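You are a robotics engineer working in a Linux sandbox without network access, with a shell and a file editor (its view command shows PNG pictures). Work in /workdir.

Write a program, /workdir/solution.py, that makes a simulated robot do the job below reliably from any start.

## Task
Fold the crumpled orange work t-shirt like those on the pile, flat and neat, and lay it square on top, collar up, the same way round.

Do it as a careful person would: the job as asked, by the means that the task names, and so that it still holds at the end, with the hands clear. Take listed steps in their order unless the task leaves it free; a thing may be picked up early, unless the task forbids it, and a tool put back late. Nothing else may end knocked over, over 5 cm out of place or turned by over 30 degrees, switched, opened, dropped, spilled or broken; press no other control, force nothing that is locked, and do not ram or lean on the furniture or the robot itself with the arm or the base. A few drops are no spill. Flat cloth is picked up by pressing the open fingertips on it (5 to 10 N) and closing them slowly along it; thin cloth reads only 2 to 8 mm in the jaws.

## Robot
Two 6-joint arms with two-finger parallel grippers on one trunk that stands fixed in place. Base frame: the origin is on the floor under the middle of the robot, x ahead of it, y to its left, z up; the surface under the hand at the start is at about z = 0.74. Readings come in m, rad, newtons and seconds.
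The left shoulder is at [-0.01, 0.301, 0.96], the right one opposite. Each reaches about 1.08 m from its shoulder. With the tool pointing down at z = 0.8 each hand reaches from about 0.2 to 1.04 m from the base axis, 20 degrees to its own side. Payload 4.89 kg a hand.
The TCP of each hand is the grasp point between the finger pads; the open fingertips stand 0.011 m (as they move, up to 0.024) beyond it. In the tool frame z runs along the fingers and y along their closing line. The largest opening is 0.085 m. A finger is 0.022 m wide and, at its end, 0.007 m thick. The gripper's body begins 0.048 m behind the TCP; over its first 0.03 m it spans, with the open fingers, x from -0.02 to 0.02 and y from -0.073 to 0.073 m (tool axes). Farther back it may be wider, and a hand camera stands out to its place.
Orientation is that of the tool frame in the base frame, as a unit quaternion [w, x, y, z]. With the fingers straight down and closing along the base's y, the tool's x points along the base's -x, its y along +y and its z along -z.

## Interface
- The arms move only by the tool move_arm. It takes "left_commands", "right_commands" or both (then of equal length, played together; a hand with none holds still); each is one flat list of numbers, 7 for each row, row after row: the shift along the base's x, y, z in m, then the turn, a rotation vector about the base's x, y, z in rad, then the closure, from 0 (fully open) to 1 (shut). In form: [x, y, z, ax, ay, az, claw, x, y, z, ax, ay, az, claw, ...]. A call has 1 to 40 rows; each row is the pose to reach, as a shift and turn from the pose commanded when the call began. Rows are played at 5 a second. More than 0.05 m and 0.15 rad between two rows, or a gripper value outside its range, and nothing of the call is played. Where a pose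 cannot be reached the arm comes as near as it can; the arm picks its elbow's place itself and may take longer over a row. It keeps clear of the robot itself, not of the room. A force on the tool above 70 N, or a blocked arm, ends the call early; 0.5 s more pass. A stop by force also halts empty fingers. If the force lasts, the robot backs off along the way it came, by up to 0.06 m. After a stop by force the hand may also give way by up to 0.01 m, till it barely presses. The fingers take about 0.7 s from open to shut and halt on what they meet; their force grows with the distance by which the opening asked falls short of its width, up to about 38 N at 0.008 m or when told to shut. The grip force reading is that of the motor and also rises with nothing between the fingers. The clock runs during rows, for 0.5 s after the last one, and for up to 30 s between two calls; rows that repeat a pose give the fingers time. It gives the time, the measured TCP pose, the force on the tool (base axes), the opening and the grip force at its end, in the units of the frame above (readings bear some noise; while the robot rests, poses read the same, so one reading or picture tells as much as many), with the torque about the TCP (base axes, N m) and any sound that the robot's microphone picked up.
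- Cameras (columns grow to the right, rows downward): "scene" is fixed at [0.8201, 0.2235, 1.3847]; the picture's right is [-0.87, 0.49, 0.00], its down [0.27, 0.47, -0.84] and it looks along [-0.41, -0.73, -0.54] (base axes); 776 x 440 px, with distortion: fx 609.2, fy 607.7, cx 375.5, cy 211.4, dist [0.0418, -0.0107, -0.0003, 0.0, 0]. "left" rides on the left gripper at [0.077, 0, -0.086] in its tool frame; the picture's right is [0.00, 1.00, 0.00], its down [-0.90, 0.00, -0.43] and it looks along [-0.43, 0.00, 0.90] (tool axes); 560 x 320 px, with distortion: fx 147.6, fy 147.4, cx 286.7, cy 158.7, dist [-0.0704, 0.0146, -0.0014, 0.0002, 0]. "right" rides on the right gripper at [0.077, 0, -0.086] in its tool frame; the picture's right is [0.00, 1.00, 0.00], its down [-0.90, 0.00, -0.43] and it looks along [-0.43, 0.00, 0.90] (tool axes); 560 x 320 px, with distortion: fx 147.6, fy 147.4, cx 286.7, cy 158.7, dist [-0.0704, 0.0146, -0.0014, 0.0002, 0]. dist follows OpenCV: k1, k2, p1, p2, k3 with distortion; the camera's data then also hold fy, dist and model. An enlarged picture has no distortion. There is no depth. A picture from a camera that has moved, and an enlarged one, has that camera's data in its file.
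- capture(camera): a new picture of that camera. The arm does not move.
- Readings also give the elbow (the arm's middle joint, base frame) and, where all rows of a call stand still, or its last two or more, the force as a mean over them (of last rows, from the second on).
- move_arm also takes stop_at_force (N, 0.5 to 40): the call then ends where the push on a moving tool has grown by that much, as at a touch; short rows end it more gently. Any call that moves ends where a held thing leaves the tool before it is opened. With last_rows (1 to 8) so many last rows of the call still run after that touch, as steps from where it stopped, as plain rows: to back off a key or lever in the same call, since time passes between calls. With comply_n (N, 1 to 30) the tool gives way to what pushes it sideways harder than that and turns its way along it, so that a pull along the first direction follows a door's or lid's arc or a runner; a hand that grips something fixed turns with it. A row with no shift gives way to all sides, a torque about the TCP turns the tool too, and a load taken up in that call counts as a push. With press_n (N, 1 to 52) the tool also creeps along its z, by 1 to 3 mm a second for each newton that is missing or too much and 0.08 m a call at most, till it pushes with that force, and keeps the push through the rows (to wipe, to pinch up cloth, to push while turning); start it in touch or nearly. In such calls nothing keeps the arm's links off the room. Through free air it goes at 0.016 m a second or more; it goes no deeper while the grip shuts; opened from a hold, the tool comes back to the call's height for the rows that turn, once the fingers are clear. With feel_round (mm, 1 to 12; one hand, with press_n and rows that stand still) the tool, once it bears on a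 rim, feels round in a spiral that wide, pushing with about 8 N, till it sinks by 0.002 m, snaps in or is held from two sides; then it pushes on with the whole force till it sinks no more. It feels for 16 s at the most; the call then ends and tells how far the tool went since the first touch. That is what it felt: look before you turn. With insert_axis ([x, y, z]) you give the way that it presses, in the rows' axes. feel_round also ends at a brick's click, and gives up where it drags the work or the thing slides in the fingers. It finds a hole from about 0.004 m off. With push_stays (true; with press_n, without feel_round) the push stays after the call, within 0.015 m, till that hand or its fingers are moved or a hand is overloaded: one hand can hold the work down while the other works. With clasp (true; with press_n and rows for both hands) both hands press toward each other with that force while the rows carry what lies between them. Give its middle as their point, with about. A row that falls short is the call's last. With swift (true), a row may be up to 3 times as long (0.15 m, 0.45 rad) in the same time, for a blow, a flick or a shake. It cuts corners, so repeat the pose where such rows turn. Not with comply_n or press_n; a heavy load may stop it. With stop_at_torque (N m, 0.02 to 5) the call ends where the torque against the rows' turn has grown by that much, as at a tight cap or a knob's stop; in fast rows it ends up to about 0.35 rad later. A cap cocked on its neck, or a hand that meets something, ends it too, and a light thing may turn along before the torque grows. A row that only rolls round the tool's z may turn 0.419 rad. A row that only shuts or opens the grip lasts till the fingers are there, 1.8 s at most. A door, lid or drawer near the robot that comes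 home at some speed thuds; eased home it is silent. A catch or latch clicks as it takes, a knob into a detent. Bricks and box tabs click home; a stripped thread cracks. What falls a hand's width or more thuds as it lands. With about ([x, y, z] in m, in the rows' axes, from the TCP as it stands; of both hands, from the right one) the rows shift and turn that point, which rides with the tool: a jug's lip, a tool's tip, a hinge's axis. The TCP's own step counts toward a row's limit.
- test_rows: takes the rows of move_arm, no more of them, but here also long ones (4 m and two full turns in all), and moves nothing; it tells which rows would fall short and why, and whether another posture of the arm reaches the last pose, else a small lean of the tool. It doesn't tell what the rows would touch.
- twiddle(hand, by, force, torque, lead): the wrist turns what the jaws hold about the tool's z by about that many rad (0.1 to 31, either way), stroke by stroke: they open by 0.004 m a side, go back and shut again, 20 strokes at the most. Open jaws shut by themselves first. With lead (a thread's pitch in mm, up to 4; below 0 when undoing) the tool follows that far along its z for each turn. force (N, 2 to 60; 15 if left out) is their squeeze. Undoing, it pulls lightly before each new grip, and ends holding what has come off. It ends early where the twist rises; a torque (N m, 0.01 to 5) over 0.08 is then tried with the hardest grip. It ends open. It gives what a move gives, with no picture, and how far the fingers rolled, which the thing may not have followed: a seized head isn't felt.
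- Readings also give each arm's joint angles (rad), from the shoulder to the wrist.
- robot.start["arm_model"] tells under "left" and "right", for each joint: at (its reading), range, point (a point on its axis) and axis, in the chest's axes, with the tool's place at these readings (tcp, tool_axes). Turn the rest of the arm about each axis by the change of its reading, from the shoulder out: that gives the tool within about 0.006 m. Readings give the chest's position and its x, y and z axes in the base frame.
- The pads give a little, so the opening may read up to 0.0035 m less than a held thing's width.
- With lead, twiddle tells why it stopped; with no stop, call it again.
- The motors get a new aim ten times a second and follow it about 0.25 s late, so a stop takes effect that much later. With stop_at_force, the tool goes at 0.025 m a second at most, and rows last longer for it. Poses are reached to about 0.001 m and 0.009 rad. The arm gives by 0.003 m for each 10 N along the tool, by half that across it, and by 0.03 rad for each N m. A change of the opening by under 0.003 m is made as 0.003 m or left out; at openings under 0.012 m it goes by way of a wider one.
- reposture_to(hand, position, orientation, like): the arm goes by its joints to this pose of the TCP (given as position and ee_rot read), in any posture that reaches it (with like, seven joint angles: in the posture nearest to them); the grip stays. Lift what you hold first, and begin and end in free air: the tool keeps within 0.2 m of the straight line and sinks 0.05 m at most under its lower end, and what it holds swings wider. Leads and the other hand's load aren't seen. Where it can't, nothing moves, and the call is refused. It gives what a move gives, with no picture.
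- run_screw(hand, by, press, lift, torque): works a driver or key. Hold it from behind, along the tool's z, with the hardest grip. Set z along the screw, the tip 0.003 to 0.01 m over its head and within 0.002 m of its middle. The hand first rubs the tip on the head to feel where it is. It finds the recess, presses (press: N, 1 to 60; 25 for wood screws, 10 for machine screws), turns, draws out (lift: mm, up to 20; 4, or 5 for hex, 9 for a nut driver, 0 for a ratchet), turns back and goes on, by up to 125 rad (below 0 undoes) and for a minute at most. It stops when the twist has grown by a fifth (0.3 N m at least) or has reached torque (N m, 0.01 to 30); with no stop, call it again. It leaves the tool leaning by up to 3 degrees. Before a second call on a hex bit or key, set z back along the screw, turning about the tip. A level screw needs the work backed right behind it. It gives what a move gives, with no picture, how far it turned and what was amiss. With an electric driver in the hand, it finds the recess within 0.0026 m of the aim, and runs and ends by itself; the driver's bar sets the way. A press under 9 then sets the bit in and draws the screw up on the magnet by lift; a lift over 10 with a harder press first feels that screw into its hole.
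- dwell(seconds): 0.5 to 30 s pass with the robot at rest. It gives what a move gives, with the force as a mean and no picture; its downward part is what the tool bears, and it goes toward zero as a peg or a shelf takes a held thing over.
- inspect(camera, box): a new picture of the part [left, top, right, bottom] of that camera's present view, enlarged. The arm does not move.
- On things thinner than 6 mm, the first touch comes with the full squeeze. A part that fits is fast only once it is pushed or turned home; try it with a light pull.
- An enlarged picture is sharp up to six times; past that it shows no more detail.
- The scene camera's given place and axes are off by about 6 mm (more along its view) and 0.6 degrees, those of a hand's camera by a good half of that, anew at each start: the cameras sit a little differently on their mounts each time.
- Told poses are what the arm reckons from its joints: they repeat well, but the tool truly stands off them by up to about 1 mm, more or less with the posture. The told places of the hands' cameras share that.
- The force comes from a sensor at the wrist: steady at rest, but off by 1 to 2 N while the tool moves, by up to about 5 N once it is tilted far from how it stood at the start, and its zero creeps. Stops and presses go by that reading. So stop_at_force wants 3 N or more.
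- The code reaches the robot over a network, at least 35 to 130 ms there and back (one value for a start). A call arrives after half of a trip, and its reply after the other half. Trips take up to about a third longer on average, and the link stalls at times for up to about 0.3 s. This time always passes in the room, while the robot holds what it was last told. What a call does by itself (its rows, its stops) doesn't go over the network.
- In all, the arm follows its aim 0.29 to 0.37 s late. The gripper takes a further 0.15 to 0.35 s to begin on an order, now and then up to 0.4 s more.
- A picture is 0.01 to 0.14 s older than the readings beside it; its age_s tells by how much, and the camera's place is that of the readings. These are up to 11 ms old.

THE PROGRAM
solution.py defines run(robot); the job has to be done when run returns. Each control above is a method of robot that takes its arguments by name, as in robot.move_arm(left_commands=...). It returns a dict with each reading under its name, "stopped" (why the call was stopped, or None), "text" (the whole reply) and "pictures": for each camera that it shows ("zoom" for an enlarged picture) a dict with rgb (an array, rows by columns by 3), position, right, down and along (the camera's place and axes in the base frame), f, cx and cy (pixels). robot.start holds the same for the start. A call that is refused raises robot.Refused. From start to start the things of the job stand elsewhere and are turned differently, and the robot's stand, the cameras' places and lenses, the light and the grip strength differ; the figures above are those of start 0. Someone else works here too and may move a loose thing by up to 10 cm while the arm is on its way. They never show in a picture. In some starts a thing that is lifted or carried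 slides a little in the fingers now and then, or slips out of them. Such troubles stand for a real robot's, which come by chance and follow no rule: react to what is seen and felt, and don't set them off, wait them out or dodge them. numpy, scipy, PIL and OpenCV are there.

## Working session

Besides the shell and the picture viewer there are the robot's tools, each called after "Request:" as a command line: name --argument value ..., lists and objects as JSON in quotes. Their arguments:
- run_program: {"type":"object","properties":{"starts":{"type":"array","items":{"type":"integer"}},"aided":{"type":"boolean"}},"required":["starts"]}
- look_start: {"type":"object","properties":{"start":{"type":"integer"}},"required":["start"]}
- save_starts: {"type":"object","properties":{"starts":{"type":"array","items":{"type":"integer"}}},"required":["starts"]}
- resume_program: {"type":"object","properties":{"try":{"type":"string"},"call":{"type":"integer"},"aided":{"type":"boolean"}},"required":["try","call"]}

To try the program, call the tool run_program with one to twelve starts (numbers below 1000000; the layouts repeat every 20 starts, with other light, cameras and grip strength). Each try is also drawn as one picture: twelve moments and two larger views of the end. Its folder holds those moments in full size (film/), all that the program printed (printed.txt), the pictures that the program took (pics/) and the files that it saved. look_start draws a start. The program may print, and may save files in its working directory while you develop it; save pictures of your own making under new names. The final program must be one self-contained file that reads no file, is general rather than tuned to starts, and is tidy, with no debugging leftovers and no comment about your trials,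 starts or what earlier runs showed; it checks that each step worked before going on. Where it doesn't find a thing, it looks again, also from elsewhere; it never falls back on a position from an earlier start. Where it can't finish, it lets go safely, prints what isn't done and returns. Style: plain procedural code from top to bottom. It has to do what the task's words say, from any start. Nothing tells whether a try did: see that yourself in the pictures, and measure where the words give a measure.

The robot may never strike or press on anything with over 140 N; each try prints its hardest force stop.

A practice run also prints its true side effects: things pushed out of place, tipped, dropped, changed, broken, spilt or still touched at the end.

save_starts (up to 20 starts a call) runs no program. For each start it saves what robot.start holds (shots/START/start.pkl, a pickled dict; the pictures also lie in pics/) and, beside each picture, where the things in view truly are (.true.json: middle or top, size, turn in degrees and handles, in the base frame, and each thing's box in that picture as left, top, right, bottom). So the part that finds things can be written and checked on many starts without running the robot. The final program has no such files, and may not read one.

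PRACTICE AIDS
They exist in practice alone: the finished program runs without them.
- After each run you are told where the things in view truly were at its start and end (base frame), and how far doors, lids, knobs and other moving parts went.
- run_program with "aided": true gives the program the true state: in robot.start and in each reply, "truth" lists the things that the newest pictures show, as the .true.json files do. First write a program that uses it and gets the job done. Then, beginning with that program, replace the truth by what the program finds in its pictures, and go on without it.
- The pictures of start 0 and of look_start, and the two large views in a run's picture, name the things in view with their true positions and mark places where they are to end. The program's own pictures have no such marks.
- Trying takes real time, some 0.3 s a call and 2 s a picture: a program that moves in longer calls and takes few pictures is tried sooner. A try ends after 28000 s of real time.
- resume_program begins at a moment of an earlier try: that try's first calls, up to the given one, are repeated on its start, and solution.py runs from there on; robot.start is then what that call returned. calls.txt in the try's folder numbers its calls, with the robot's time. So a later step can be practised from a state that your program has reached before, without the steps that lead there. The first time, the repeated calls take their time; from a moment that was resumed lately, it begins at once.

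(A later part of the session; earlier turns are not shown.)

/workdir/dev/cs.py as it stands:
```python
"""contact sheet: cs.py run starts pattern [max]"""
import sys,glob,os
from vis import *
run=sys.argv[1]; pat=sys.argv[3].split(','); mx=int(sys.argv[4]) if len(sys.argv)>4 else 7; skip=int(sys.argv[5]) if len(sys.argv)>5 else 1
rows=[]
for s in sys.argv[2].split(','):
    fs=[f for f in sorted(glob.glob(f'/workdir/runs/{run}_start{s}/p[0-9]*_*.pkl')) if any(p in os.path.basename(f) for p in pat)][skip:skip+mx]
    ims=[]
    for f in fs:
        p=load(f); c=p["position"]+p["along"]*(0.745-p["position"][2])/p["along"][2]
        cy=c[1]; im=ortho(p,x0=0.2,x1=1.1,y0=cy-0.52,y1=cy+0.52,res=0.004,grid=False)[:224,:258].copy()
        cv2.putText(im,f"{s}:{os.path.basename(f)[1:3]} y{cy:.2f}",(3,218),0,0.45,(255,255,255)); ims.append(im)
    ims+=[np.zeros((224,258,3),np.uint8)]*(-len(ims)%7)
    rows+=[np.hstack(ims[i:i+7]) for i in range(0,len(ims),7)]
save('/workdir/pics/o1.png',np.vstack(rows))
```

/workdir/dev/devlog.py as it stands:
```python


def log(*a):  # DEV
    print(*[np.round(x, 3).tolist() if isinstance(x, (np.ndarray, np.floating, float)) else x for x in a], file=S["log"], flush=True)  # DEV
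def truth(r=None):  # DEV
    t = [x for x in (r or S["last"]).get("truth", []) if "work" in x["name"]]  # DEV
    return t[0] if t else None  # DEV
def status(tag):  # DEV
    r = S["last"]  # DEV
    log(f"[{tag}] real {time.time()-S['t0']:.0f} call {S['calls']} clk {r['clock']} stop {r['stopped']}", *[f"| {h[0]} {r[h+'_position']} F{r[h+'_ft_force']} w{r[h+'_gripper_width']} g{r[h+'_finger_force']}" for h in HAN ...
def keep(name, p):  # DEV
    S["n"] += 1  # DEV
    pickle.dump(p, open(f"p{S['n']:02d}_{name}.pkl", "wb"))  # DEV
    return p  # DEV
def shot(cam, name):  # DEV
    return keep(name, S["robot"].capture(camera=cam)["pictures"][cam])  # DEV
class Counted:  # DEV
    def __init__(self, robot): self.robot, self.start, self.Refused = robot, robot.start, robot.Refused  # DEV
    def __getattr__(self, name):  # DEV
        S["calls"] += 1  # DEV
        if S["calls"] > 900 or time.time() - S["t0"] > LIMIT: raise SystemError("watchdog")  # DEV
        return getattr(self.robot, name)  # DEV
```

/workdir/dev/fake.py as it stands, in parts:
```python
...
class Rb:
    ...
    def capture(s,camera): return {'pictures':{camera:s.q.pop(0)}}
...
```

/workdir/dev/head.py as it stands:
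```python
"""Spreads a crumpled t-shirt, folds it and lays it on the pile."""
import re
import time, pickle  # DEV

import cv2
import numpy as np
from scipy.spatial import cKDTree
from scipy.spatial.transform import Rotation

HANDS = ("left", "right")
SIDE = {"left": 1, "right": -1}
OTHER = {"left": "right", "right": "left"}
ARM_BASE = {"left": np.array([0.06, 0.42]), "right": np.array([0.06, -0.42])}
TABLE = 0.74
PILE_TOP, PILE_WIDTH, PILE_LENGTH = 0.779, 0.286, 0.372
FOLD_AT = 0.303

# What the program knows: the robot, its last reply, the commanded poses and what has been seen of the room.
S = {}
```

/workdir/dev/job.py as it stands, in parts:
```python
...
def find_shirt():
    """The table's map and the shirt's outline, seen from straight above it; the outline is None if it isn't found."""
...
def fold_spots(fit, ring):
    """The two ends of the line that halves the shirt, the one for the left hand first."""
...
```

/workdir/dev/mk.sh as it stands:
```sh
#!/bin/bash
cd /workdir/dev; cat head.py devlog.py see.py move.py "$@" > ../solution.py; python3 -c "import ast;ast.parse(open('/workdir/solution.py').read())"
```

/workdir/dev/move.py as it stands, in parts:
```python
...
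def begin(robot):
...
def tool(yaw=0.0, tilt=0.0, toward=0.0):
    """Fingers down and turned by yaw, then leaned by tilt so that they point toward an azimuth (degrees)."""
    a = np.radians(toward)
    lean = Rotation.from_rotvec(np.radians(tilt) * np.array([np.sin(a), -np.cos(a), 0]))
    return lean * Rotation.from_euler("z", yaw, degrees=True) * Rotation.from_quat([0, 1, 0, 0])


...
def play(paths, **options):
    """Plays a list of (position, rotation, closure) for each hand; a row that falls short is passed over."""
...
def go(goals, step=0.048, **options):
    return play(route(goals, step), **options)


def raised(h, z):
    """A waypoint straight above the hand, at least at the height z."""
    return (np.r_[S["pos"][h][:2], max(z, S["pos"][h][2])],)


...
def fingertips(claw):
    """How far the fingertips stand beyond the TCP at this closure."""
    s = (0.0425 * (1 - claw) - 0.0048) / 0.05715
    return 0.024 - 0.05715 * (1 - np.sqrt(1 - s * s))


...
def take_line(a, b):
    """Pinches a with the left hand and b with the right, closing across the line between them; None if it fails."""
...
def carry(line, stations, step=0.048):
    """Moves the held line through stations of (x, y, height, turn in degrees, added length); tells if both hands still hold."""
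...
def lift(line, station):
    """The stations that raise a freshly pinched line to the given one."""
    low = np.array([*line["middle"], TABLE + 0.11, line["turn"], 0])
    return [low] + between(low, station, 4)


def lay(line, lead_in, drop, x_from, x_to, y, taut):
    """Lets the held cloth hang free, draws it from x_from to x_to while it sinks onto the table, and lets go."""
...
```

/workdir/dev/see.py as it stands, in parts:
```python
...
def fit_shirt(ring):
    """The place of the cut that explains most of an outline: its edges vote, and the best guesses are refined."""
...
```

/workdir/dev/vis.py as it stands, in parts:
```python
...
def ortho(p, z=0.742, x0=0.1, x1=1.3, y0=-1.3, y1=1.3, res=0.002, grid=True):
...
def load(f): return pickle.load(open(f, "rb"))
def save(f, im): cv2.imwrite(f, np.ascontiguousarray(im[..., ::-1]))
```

View /workdir/pics/o1.png

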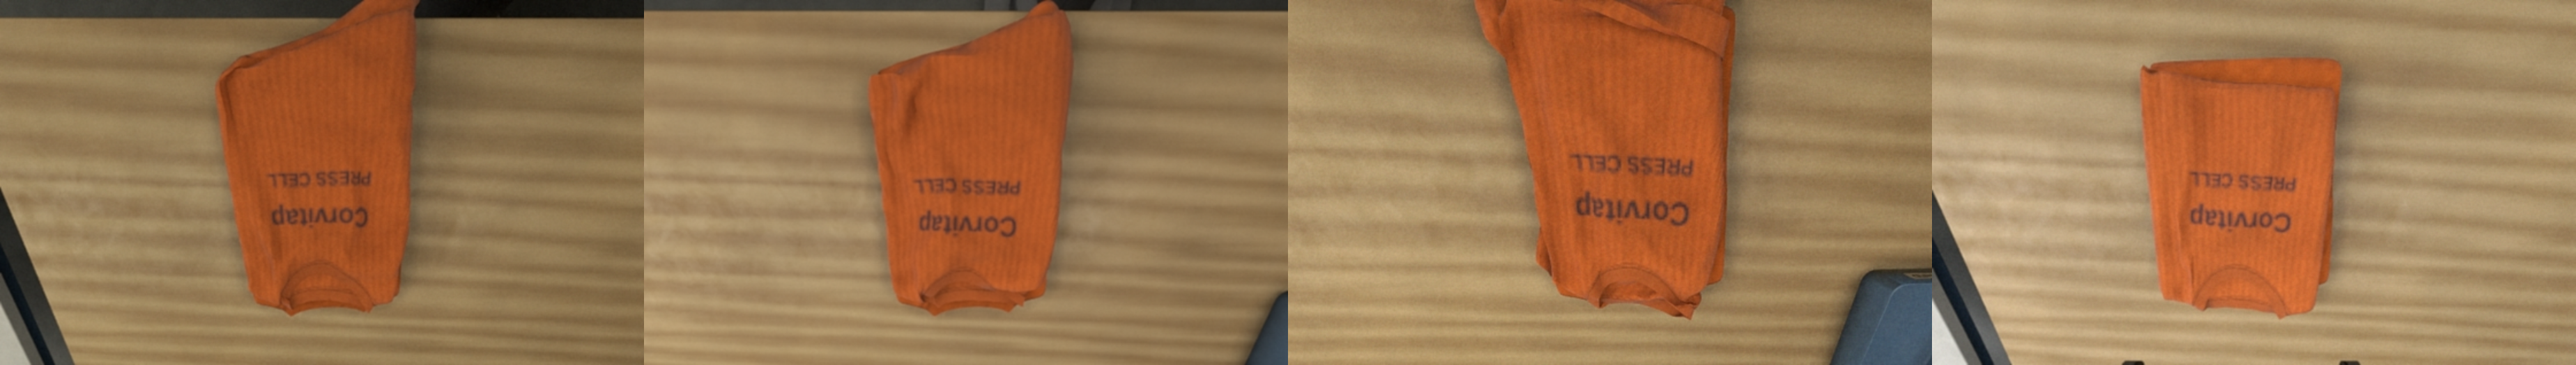

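```bash
cd /workdir/runs; sed -n 48,85p 015_start11/calls.txt | cut -c1-160; grep -h "pinched" 017_start32/log.txt | tail -2 | cut -c1-200;  grep -h "pinched" 017_start39/log.txt | tail -2| cut -c1-200; cat 014_start11/log.txt | cut -c1-220 | grep -A3 pinched
```

```text
48 124.4 s move_arm
49 128.9 s move_arm
50 130.0 s dwell
51 131.4 s move_arm
52 131.5 s capture
53 131.6 s inspect
54 138.4 s move_arm
55 140.1 s move_arm
56 145.1 s move_arm
57 149.8 s move_arm
58 154.0 s move_arm
59 156.6 s move_arm
60 161.2 s move_arm
61 161.4 s capture
62 161.5 s inspect
63 166.2 s move_arm
64 170.5 s move_arm
65 172.3 s move_arm
66 175.4 s move_arm
67 178.4 s move_arm
68 179.5 s move_arm
69 187.6 s move_arm
70 194.4 s move_arm
71 194.5 s capture
72 199.1 s move_arm
73 199.2 s capture
74 203.3 s move_arm
75 203.4 s capture
76 205.6 s move_arm
77 207.1 s move_arm
78 212.7 s move_arm
79 212.8 s capture
80 212.9 s inspect
81 213.5 s capture
[pinched] real 985 call 44 clk 138.8 stop None | l [0.4462, -0.0378, 0.766] F[1.1, 1.1, 6.1] w0.0027 g17.8 | r [0.8574, -0.0749, 0.7671] F[-0.6, -1.1, 8.0] w0.0027 g20.5
[pinched] real 1257 call 65 clk 195.8 stop None | l [0.588, -0.0086, 0.7683] F[0.2, -1.2, 7.0] w0.0074 g3.7 | r [0.3293, -0.0012, 0.7675] F[-0.4, 0.4, 7.4] w0.0074 g4.4
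[pinched] real 1992 call 73 clk 222.9 stop None | l [0.5088, -0.0865, 0.7663] F[-0.3, 0.2, 8.1] w0.0036 g30.7 | r [0.9152, -0.1015, 0.7684] F[-0.8, 0.3, 7.5] w0.0065 g22.9
[pinched] real 2281 call 95 clk 280.2 stop None | l [0.7496, 0.1127, 0.7694] F[-1.8, -0.6, 6.9] w0.0029 g26.4 | r [0.4905, 0.1129, 0.7683] F[0.9, 0.7, 7.2] w0.0025 g27.9
[pinched] real 55 call 7 clk 149.0 stop None | l [0.8909, 0.0746, 0.7683] F[-0.1, -0.9, 6.9] w0.007 g5.8 | r [0.4751, 0.0605, 0.7661] F[-0.4, -0.2, 7.0] w0.0037 g30.5
[hanging] real 78 call 8 clk 153.8 stop None | l [0.809, 0.4382, 1.1391] F[-0.4, -0.7, -0.1] w0.0044 g35.3 | r [0.8043, -0.0015, 1.1401] F[-0.3, 0.2, -1.3] w0.0037 g30.0
[down] real 100 call 9 clk 157.9 stop None | l [0.42, 0.429, 0.7743] F[2.3, 0.1, 6.0] w0.0044 g34.4 | r [0.4202, 0.0107, 0.7742] F[0.4, -0.9, 1.1] w0.0037 g30.1
[h] real 118 call 13 clk 165.3 stop None | l [0.6193, 0.2199, 1.2191] F[-0.4, -0.1, 0.0] w0.0851 g0.1 | r [0.419, -0.6207, 1.1463] F[-0.9, -0.3, 0.0] w0.0511 g0.0
--
[pinched] real 179 call 20 clk 191.9 stop None | l [0.6911, 0.3973, 0.7688] F[0.3, 0.2, 7.2] w0.0081 g3.8 | r [0.4147, 0.3711, 0.7681] F[-0.9, 0.4, 6.9] w0.0041 g28.3
[hanging] real 211 call 21 clk 197.9 stop None | l [0.6716, -0.1562, 1.3059] F[-0.2, -0.8, -1.0] w0.0037 g29.4 | r [0.3924, -0.165, 1.3082] F[-0.5, -0.1, -1.5] w0.0037 g27.7
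[half] real 232 call 23 clk 201.2 stop None | l [0.6708, -0.3888, 1.0836] F[0.3, -0.9, -1.2] w0.0037 g29.0 | r [0.3923, -0.4026, 1.0893] F[0.6, 0.0, -1.3] w0.0037 g27.1
[down] real 260 call 25 clk 205.7 stop None | l [0.6751, -0.1104, 0.8255] F[0.1, -0.8, 0.3] w0.0037 g27.9 | r [0.3982, -0.1106, 0.8241] F[-0.3, -1.1, 0.5] w0.0037 g26.8
```

```bash
cd /workdir/dev; cat > e14.py <<'EOF'

LIMIT = 1000
def pinch2(spots, claws, press, rows=6):
    def over(h, up):
        xy, rot = spots[h]
        return np.r_[xy, TABLE + up] - fingertips(claws[h]) * rot.apply([0, 0, 1])
    go({h: [raised(h, 0.92), (over(h, 0.14), rot, claws[h]), (over(h, 0.04),), ()] for h, (_, rot) in spots.items()})
    go({h: [(over(h, 0.006),)] for h in spots}, step=0.02, stop_at_force=8)
    status("touch")
    play({h: [(S["pos"][h], S["rot"][h], c) for c in [claws[h], *np.linspace(claws[h], 1, rows), 1.0]] for h in spots}, press_n=press)
    status("pinched")

def run(robot):
    begin(robot)
    spots = {"left": (np.array([0.41 + V, 0.225 + 0.138]), tool()), "right": (np.array([0.41 + V, 0.225 - 0.138]), tool())}
    pinch2(spots, CLAWS, PRESS, NROWS)
    go({h: [(S["pos"][h] + [-0.02, 0, 0.1],), (S["pos"][h] + [-0.1, 0, 0.21],), ()] for h in HANDS})
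    status("lifted")
    r = S["robot"].capture(camera="scene")
    keep("s", r["pictures"]["scene"])
    print(CLAWS, PRESS, V, [S["last"][h + "_gripper_width"] for h in HANDS], truth(r) and truth(r)["own_corners"])
EOF
cat > par.py <<'EOF'
CLAWS, PRESS, V, NROWS = {"left": 0.55, "right": 0.55}, 7, 0.278, 6
EOF
./mk.sh e14.py par.py
```

```text
(no output)
```

Request:
resume_program --try "runs/015_start11" --call 65 --aided true

```text
start 11: the program ran to its end; ended at 190 s after 6 calls; force stops 0; side effects: shirt pile was pushed out of place; work tee is still touched; picture: runs/018_start11/film.png
truly, at the start (base frame, m): orange work t-shirt middle [0.579, -0.058, 0.781], its own corners (two of the hem, then the upper outer ends) [[0.441, -0.021, 0.742], [0.578, -0.039, 0.741], [0.497, -0.139, 0.743], [0.506, 0.018, 0.741]], the middle of its top edge [0.719, -0.06, 0.749], 13% lying open; folded orange t-shirt middle [0.57, -0.474, 0.769], turned -89.0 degrees; folded orange t-shirt middle [0.576, -0.482, 0.749], turned -91.0 degrees
truly, at the end (base frame, m): orange work t-shirt middle [0.554, 0.213, 0.828], its own corners (two of the hem, then the upper outer ends) [[0.708, 0.299, 0.742], [0.599, 0.085, 0.863], [0.572, 0.092, 0.773], [0.624, 0.421, 0.765]], the middle of its top edge [0.642, 0.245, 0.943], 26% lying open; folded orange t-shirt middle [0.565, -0.254, 0.769], turned -87.0 degrees; folded orange t-shirt middle [0.57, -0.258, 0.749], turned -90.0 degrees
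{'left': 0.55, 'right': 0.55} 7 0.278 [0.0044, 0.0044] [[0.708, 0.299, 0.742], [0.599, 0.085, 0.863], [0.574, 0.091, 0.773], [0.624, 0.421, 0.765]]
```

```bash
cd /workdir; d=$(ls -d runs/* | tail -1); echo $d; cat $d/log.txt | cut -c1-200
```

```text
runs/018_start11
[touch] real 7 call 3 clk 179.6 stop None | l [0.6884, 0.3629, 0.7691] F[-0.3, -0.2, 1.7] w0.0381 g0.0 | r [0.6883, 0.0869, 0.769] F[-0.1, -0.3, 2.5] w0.0381 g0.0
[pinched] real 48 call 4 clk 187.7 stop None | l [0.6888, 0.3614, 0.769] F[0.1, -3.1, 6.9] w0.0048 g7.4 | r [0.6884, 0.0884, 0.7692] F[-1.5, 2.8, 6.1] w0.0044 g22.4
[lifted] real 56 call 5 clk 189.8 stop None | l [0.5872, 0.362, 0.9748] F[0.7, -3.7, -0.2] w0.0044 g6.5 | r [0.588, 0.0881, 0.9755] F[0.0, 2.3, -1.2] w0.0044 g22.8
```

```bash
cd /workdir/dev; python3 -c "
from vis import *
p=load('../runs/018_start11/p01_s.pkl'); q=load('../runs/015_start11/p02_h.pkl')
a=p['rgb']; b=ortho(q,z=0.745,x0=0.33,x1=0.85,y0=-0.2,y1=0.62,res=0.00118)[:440]
save('../pics/o1.png',np.hstack([a,b]))
"; ls ../runs/018_start11/film
```

```text
00_124s.png
01_131s.png
02_138s.png
03_138s.png
04_150s.png
05_161s.png
06_170s.png
07_180s.png
08_190s.png
09_190s.png
10_190s.png
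11_190s.png
```

View /workdir/pics/o1.png

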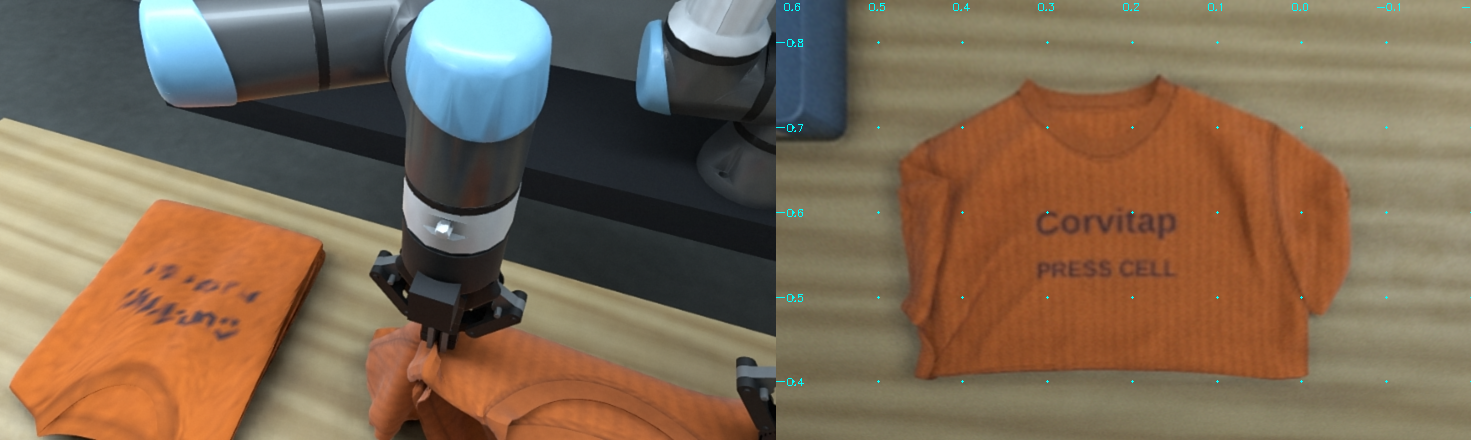

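View /workdir/runs/018_start11/film.png

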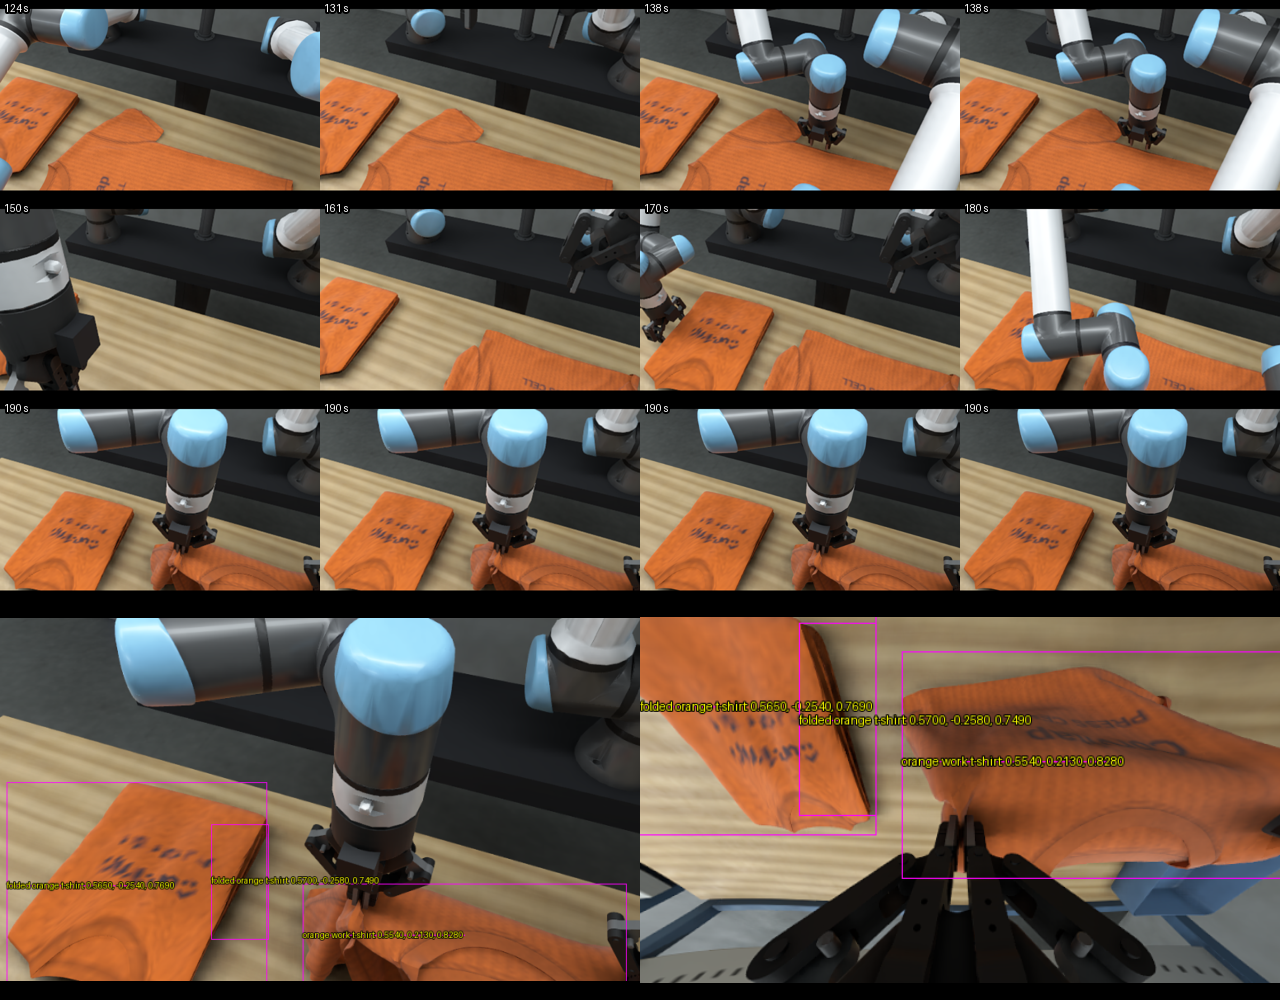

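```bash
cd /workdir/dev; python3 - <<'EOF'
s=open('job.py').read()
i=s.index('def run(robot):')
open('job_lib.py','w').write(s[:i])
EOF
cat > e15.py <<'EOF'

def corners(tag):
    r = S["robot"].capture(camera="scene")
    keep("s", r["pictures"]["scene"])
    t = truth(r)
    log(tag, t and t["own_corners"], t and t["neck"], S["last"]["left_ft_force"], S["last"]["right_ft_force"])

def run(robot):
    begin(robot)
    S.update(pile=np.array([0.57, -0.474, -np.pi / 2]), front=0.3, bin=np.array([0.72, 0.55]), shirt=np.array([0.66, 0.08]))
    view, ring = find_shirt()
    fit = fit_shirt(ring)
    corners("flat")
    line = take_line(*fold_spots(fit, ring))
    log(line)
    y = 0.1
    carry(line, lift(line, [0.7, y, TABLE + 0.45, 0, 0.02]) + [(0.7, y, TABLE + 0.45, 0, 0.02)] * 2)
    corners("first")
    for more in (0.02, 0.04, 0.06, 0.08):
        carry(line, [(0.7, y, TABLE + 0.45, 0, more)] * 5)
        corners(f"more {more}")
        if abs(S["last"]["left_ft_force"][1]) > 3.5: break
    lay(line, [np.array([0.7, y, TABLE + 0.45, 0, more])], 0.37, 0.8, 0.42, y, more)
    S["shirt"] = np.array([0.59, y])
    find_shirt()
    corners("laid")
EOF
./mk.sh job_lib.py e15.py
```

```text
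(no output)
```

Request:
resume_program --try "runs/010_start11" --call 49 --aided true

```text
start 11: the program ran to its end; ended at 177 s after 23 calls; force stops 0; side effects: none; picture: runs/019_start11/film.png
truly, at the start (base frame, m): orange work t-shirt middle [0.579, -0.058, 0.781], its own corners (two of the hem, then the upper outer ends) [[0.441, -0.021, 0.742], [0.578, -0.039, 0.741], [0.497, -0.139, 0.743], [0.506, 0.018, 0.741]], the middle of its top edge [0.719, -0.06, 0.749], 13% lying open; folded orange t-shirt middle [0.57, -0.474, 0.769], turned -89.0 degrees; folded orange t-shirt middle [0.576, -0.482, 0.749], turned -91.0 degrees
truly, at the end (base frame, m): orange work t-shirt middle [0.566, 0.099, 0.747], its own corners (two of the hem, then the upper outer ends) [[0.711, 0.333, 0.742], [0.707, -0.119, 0.742], [0.61, -0.201, 0.741], [0.637, 0.294, 0.767]], the middle of its top edge [0.751, 0.119, 0.742], 48% lying open
```

```bash
cd /workdir; d=$(ls -d runs/* | tail -1); echo $d; cat $d/log.txt | cut -c1-220; ls $d
```

```text
runs/019_start11
flat [[0.917, 0.405, 0.746], [0.46, 0.391, 0.742], [0.376, -0.15, 0.742], [0.779, -0.136, 0.753]] [0.73, -0.267, 0.742] [0.1, 0.2, 0.6] [-1.3, 0.4, -0.3]
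take [0.891, 0.077] [0.497, 0.06] -87.526 [[2.474, 0.0], [2.474, 0.0]]
[pinched] real 94 call 8 clk 151.7 stop None | l [0.8922, 0.0767, 0.7684] F[0.3, -0.1, 7.1] w0.0081 g8.5 | r [0.4972, 0.061, 0.7662] F[1.2, 0.1, 6.3] w0.0037 g30.0
{'middle': array([0.69400476, 0.06888354]), 'turn': np.float64(-87.52603601516667), 'length': np.float64(0.395198688047981), 'yaw': {'left': np.float64(90.0), 'right': np.float64(90.0)}}
first [[0.637, 0.305, 0.872], [0.667, -0.118, 0.868], [0.699, -0.164, 0.949], [0.738, 0.244, 0.973]] [0.704, 0.113, 0.855] [0.5, -0.3, -0.8] [-0.7, -0.6, -0.7]
more 0.02 [[0.641, 0.304, 0.871], [0.665, -0.12, 0.868], [0.693, -0.168, 0.95], [0.736, 0.248, 0.972]] [0.703, 0.113, 0.855] [0.7, -0.6, -0.6] [-0.8, -0.6, -0.6]
more 0.04 [[0.652, 0.316, 0.869], [0.671, -0.122, 0.869], [0.693, -0.172, 0.949], [0.738, 0.256, 0.973]] [0.702, 0.113, 0.86] [0.4, -3.1, -0.2] [-0.9, 2.2, -1.3]
more 0.06 [[0.676, 0.324, 0.87], [0.679, -0.12, 0.872], [0.698, -0.17, 0.948], [0.741, 0.277, 0.972]] [0.704, 0.112, 0.866] [-0.1, -5.8, -0.5] [-0.5, 5.4, -1.2]
[hanging] real 193 call 17 clk 164.6 stop None | l [0.7989, 0.3266, 1.1405] F[0.1, -5.3, -0.5] w0.0048 g35.0 | r [0.7979, -0.1274, 1.1412] F[-0.5, 5.2, -0.5] w0.0037 g30.1
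[down] real 234 call 18 clk 168.8 stop None | l [0.4201, 0.2978, 0.7781] F[1.3, 0.8, 3.7] w0.0041 g35.1 | r [0.4197, -0.0982, 0.7773] F[0.5, -1.2, -0.2] w0.0037 g30.2
laid [[0.711, 0.333, 0.742], [0.707, -0.119, 0.742], [0.61, -0.201, 0.741], [0.637, 0.294, 0.767]] [0.751, 0.119, 0.742] [0.2, -0.4, -0.1] [-0.9, -0.3, -1.4]
calls.txt
film
film.png
log.txt
p01_shirt.pkl
p02_s.pkl
p03_s.pkl
p04_s.pkl
p05_s.pkl
p06_s.pkl
p07_shirt.pkl
p08_s.pkl
pics
printed.txt
solution.py
```

```bash
cd /workdir/dev; python3 -c "
from vis import *
d='../runs/019_start11/'
a=ortho(load(d+'p01_shirt.pkl'),z=0.745,x0=0.28,x1=1.0,y0=-0.36,y1=0.5,res=0.0013)[:550]
b=ortho(load(d+'p07_shirt.pkl'),z=0.745,x0=0.28,x1=1.0,y0=-0.3,y1=0.5,res=0.0013)[:550]
save('../pics/o1.png',np.hstack([a,b]))
print(load(d+'p01_shirt.pkl')['position'],load(d+'p01_shirt.pkl')['along'])
"
```

```text
[0.5746 0.0578 1.3522] [ 0.6617  0.1858 -0.7263]
```

View /workdir/pics/o1.png

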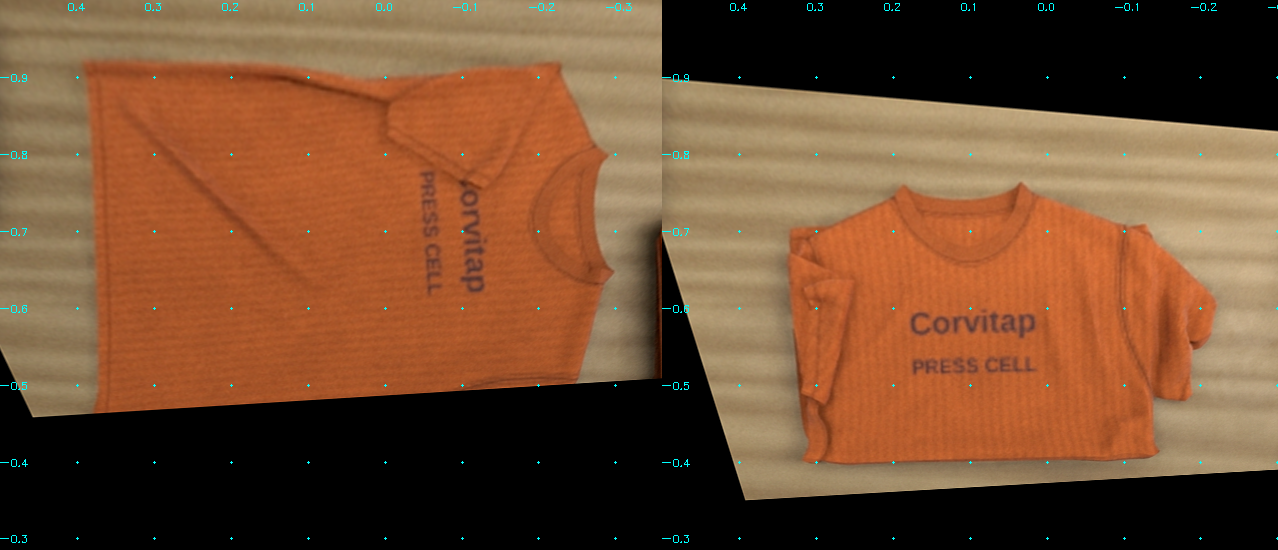

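```bash
cd /workdir/dev; python3 lg.py 017_start2[0147]; python3 cs.py 017 20,21,24,27 shirt 14 1
```

```text
== 017_start20
 #2 th327 s0.51 A0.043 pr1 [] e0007 p(0.0084,0.0099) p(0.0031,0.0025) L0.635>0.793
 #5 th319 s1.40 A0.193 pr28 [1] e0809 p(0.004,0.0037) !left hand 
 #6 th358 s1.82 A0.291 pr17 [-1, 1] e9999 p(0.004,0.0031) !left hand 
 #7 th357 s1.88 A0.295 pr16 [-1, 1] e9999 !left hand  !left hand  !right hand !left hand  !right hand STOP:stopped in row 2 (left hand): the arm wa NOTREACHED !left hand 
 #8 th357 s1.87 A0.295 pr14 [-1, 1] e9999 !left hand  !left hand  !right hand !left hand  !right hand STOP:stopped in row 1 (left hand): the arm wa NOTREACHED !left hand 
 #9 th357 s1.87 A0.294 pr13 [-1, 1] e9999 !left hand  !left hand  !right hand !left hand  !right hand STOP:stopped in row 1 (left hand): the arm wa NOTREACHED !left hand 
 #10 th357 s1.88 A0.294 pr14 [-1, 1] e9999 !left hand  !left hand  !right hand !left hand  !right hand STOP:stopped in row 1 (left hand): the arm wa NOTREACHED !left hand 
 #11 th357 s1.89 A0.294 pr14 [-1, 1] e9999 !left hand  !left hand  !right hand !left hand  !right hand STOP:stopped in row 1 (left hand): the arm wa NOTREACHED !left hand 
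 #12 th357 s1.88 A0.294 pr13 [-1, 1] e9999 !left hand  !left hand  !right hand !left hand  !right hand !right hand p(0.0031,0.0043) !left hand  !left hand  !left hand  H{pose:[0.392,0.22,-1.692],length:0.356,rough:0.028,sides:[0.162,0.253],collar:1.0,shoulders:0.33}
 #14 th266 s1.06 A0.14 pr33 [] e0009 p(0.0025) p(0.0019,0.0037) L0.588>0.779
 #16 th320 s0.81 A0.182 pr0 [] e0709 p(0.004) p(0.0031,0.004) L0.635>0.769
 #18 th312 s0.90 A0.184 pr0 [] e0908 p(0.0043) p(0.0047,0.004) L0.628>0.75
 #20 th314 s0.88 A0.182 pr0 [] e0907 p(0.0028) p(0.0053,0.0028) L0.589>0.767
 #22 th229 s1.55 A0.204 pr16 [-1] e9009 p(0.0053,0.0025)
   [down] real 2898 call 196 clk 540.7 stop None
== 017_start21
 #2 th322 s0.52 A0.044 pr1 [] e0007 p(0.0085,0.0044) p(0.0044,0.003) L0.609>0.772
 #5 th229 s1.86 A0.228 pr0 [-1] e9009 !right hand !right hand !right hand !right hand !right hand !right hand !right hand NOTREACHED
 #6 th229 s1.84 A0.228 pr0 [-1] e9009 p(0.0059,0.0019)
 #7 th178 s1.84 A0.287 pr0 [-1, 1] e9999 p(0.0022,0.0033)
 #8 th184 s1.96 A0.299 pr11 [-1, 1] e9999 !left hand  !right hand !left hand  !left hand  p(0.0059,0.0019) !right hand !right hand H{pose:[0.47,0.246,-1.464],length:0.314,rough:0.001,sides:[0.232,0.234],collar:1.0,shoulders:0.281}
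 #10 th276 s1.12 A0.112 pr32 [] e0009 p(0.0056) p(0.0052,0.003) L0.613>0.785
 #12 th312 s1.58 A0.203 pr19 [1] e0909 p(0.0033,0.0033)
 #13 th357 s1.34 A0.233 pr15 [1] e0979 p(0.0033,0.0063)
 #14 th356 s1.33 A0.235 pr16 [1] e0979 p(0.0067,0.0052)
 #15 th356 s1.34 A0.235 pr17 [1] e0979 p(0.0067,0.0059)
 #16 th356 s1.33 A0.24 pr14 [] e0979 p(0.0044) p(0.0044,0.0041) L0.627>0.761
 #18 th296 s0.62 A0.19 pr1 [] e0707 p(0.0037) p(0.0037,0.007) L0.611>0.759
 #20 th316 s0.72 A0.191 pr15 [] e0706 p(0.0033) p(0.003,0.0037) L0.588>0.788
 #22 th313 s1.79 A0.221 pr0 [1] e0909 p(0.0033,0.0067)
   [down] real 3588 call 199 clk 638.8 stop None
== 017_start24
 #2 th334 s0.52 A0.044 pr1 [] e0007 p(0.0112,0.0064) p(0.0044,0.0036) L0.639>0.786
 #5 th229 s1.71 A0.219 pr0 [-1] e9009 p(0.0068,0.0029)
 #6 th179 s1.90 A0.293 pr0 [-1, 1] e9999 p(0.0032,0.0036) !right hand
 #7 th182 s2.00 A0.301 pr14 [-1, 1] e9999 p(0.0036,0.0044) !right hand
 #8 th182 s1.99 A0.3 pr11 [-1, 1] e9999 !left hand  !right hand !left hand  !right hand !left hand  p(0.0072,0.004) !right hand !right hand H{pose:[0.472,0.23,-1.462],length:0.311,rough:0.001,sides:[0.235,0.261],collar:1.0,shoulders:0.284}
 #10 th275 s1.11 A0.116 pr32 [] e0009 p(0.0032) p(0.0029,0.0036) L0.611>0.773
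 #12 th205 s0.72 A0.106 pr0 [] e9007 p(0.0029) p(0.0036,0.0029) L0.627>0.803
 #14 th311 s1.79 A0.231 pr20 [1] e0909 p(0.004,0.0023)
 #15 th356 s1.33 A0.231 pr15 [1] e0979 p(0.004,0.0032)
 #16 th356 s1.30 A0.236 pr13 [1] e0979 p(0.0072,0.0044)
 #17 th356 s1.34 A0.241 pr13 [1] e0979 p(0.0064,0.0029)
 #18 th355 s1.33 A0.238 pr13 [] e0979 p(0.004) p(0.0032,0.0032) L0.604>0.768
 #20 th315 s0.64 A0.188 pr13 [] e0807 p(0.0032) p(0.0032,0.0032) L0.602>0.791
 #22 th312 s1.81 A0.219 pr0 [1] e0909 p(0.0032,0.0036)
   [down] real 3769 call 199 clk 642.6 stop None
== 017_start27
 #2 th308 s0.51 A0.044 pr1 [] e0007 p(0.0083,0.0068) p(0.0068,0.0032) L0.653>0.803
 #5 th228 s1.69 A0.184 pr26 [-1] e9009 p(0.0036,0.0036)
 #6 th184 s1.61 A0.271 pr20 [-1, 1] e9999 p(0.0065,0.0061)
 #7 th185 s1.63 A0.277 pr19 [-1, 1] e9999 p(0.004,0.0076)
 #8 th183 s1.63 A0.277 pr20 [-1, 1] e9999 p(0.0036,0.0068)
 #9 th183 s1.60 A0.277 pr17 [] e9999 p(0.0065) p(0.004,0.0032) L0.636>0.76
 #11 th249 s0.67 A0.148 pr1 [] e6007 p(0.004) p(0.0068,0.0036) L0.615>0.791
 #13 th226 s1.60 A0.167 pr24 [] e9009 p(0.0065) p(0.0036,0.0065) L0.625>0.774
 #15 th230 s1.60 A0.157 pr26 [] e8009 p(0.0061) p(0.0032,0.0032) L0.602>0.74
 #17 th311 s1.53 A0.157 pr0 [] e0609 p(0.0072) p(0.0043,0.0065) L0.602>0.729
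 #19 th310 s1.62 A0.165 pr6 [] e0609 p(0.0014) p(0.0068,0.0014) L0.631>0.764
 #21 th324 s1.02 A0.143 pr13 [] e0909 p(0.0047) p(0.0022,0.0025) L0.564>0.75
 #23 th328 s0.80 A0.133 pr10 [] e0709 p(0.0032) p(0.0032,0.0014) L0.627>0.798
 #25 th312 s1.64 A0.178 pr0 [1] e0709 p(0.0032,0.0)
   [pinched] real 4346 call 231 clk 790.0 stop N
```

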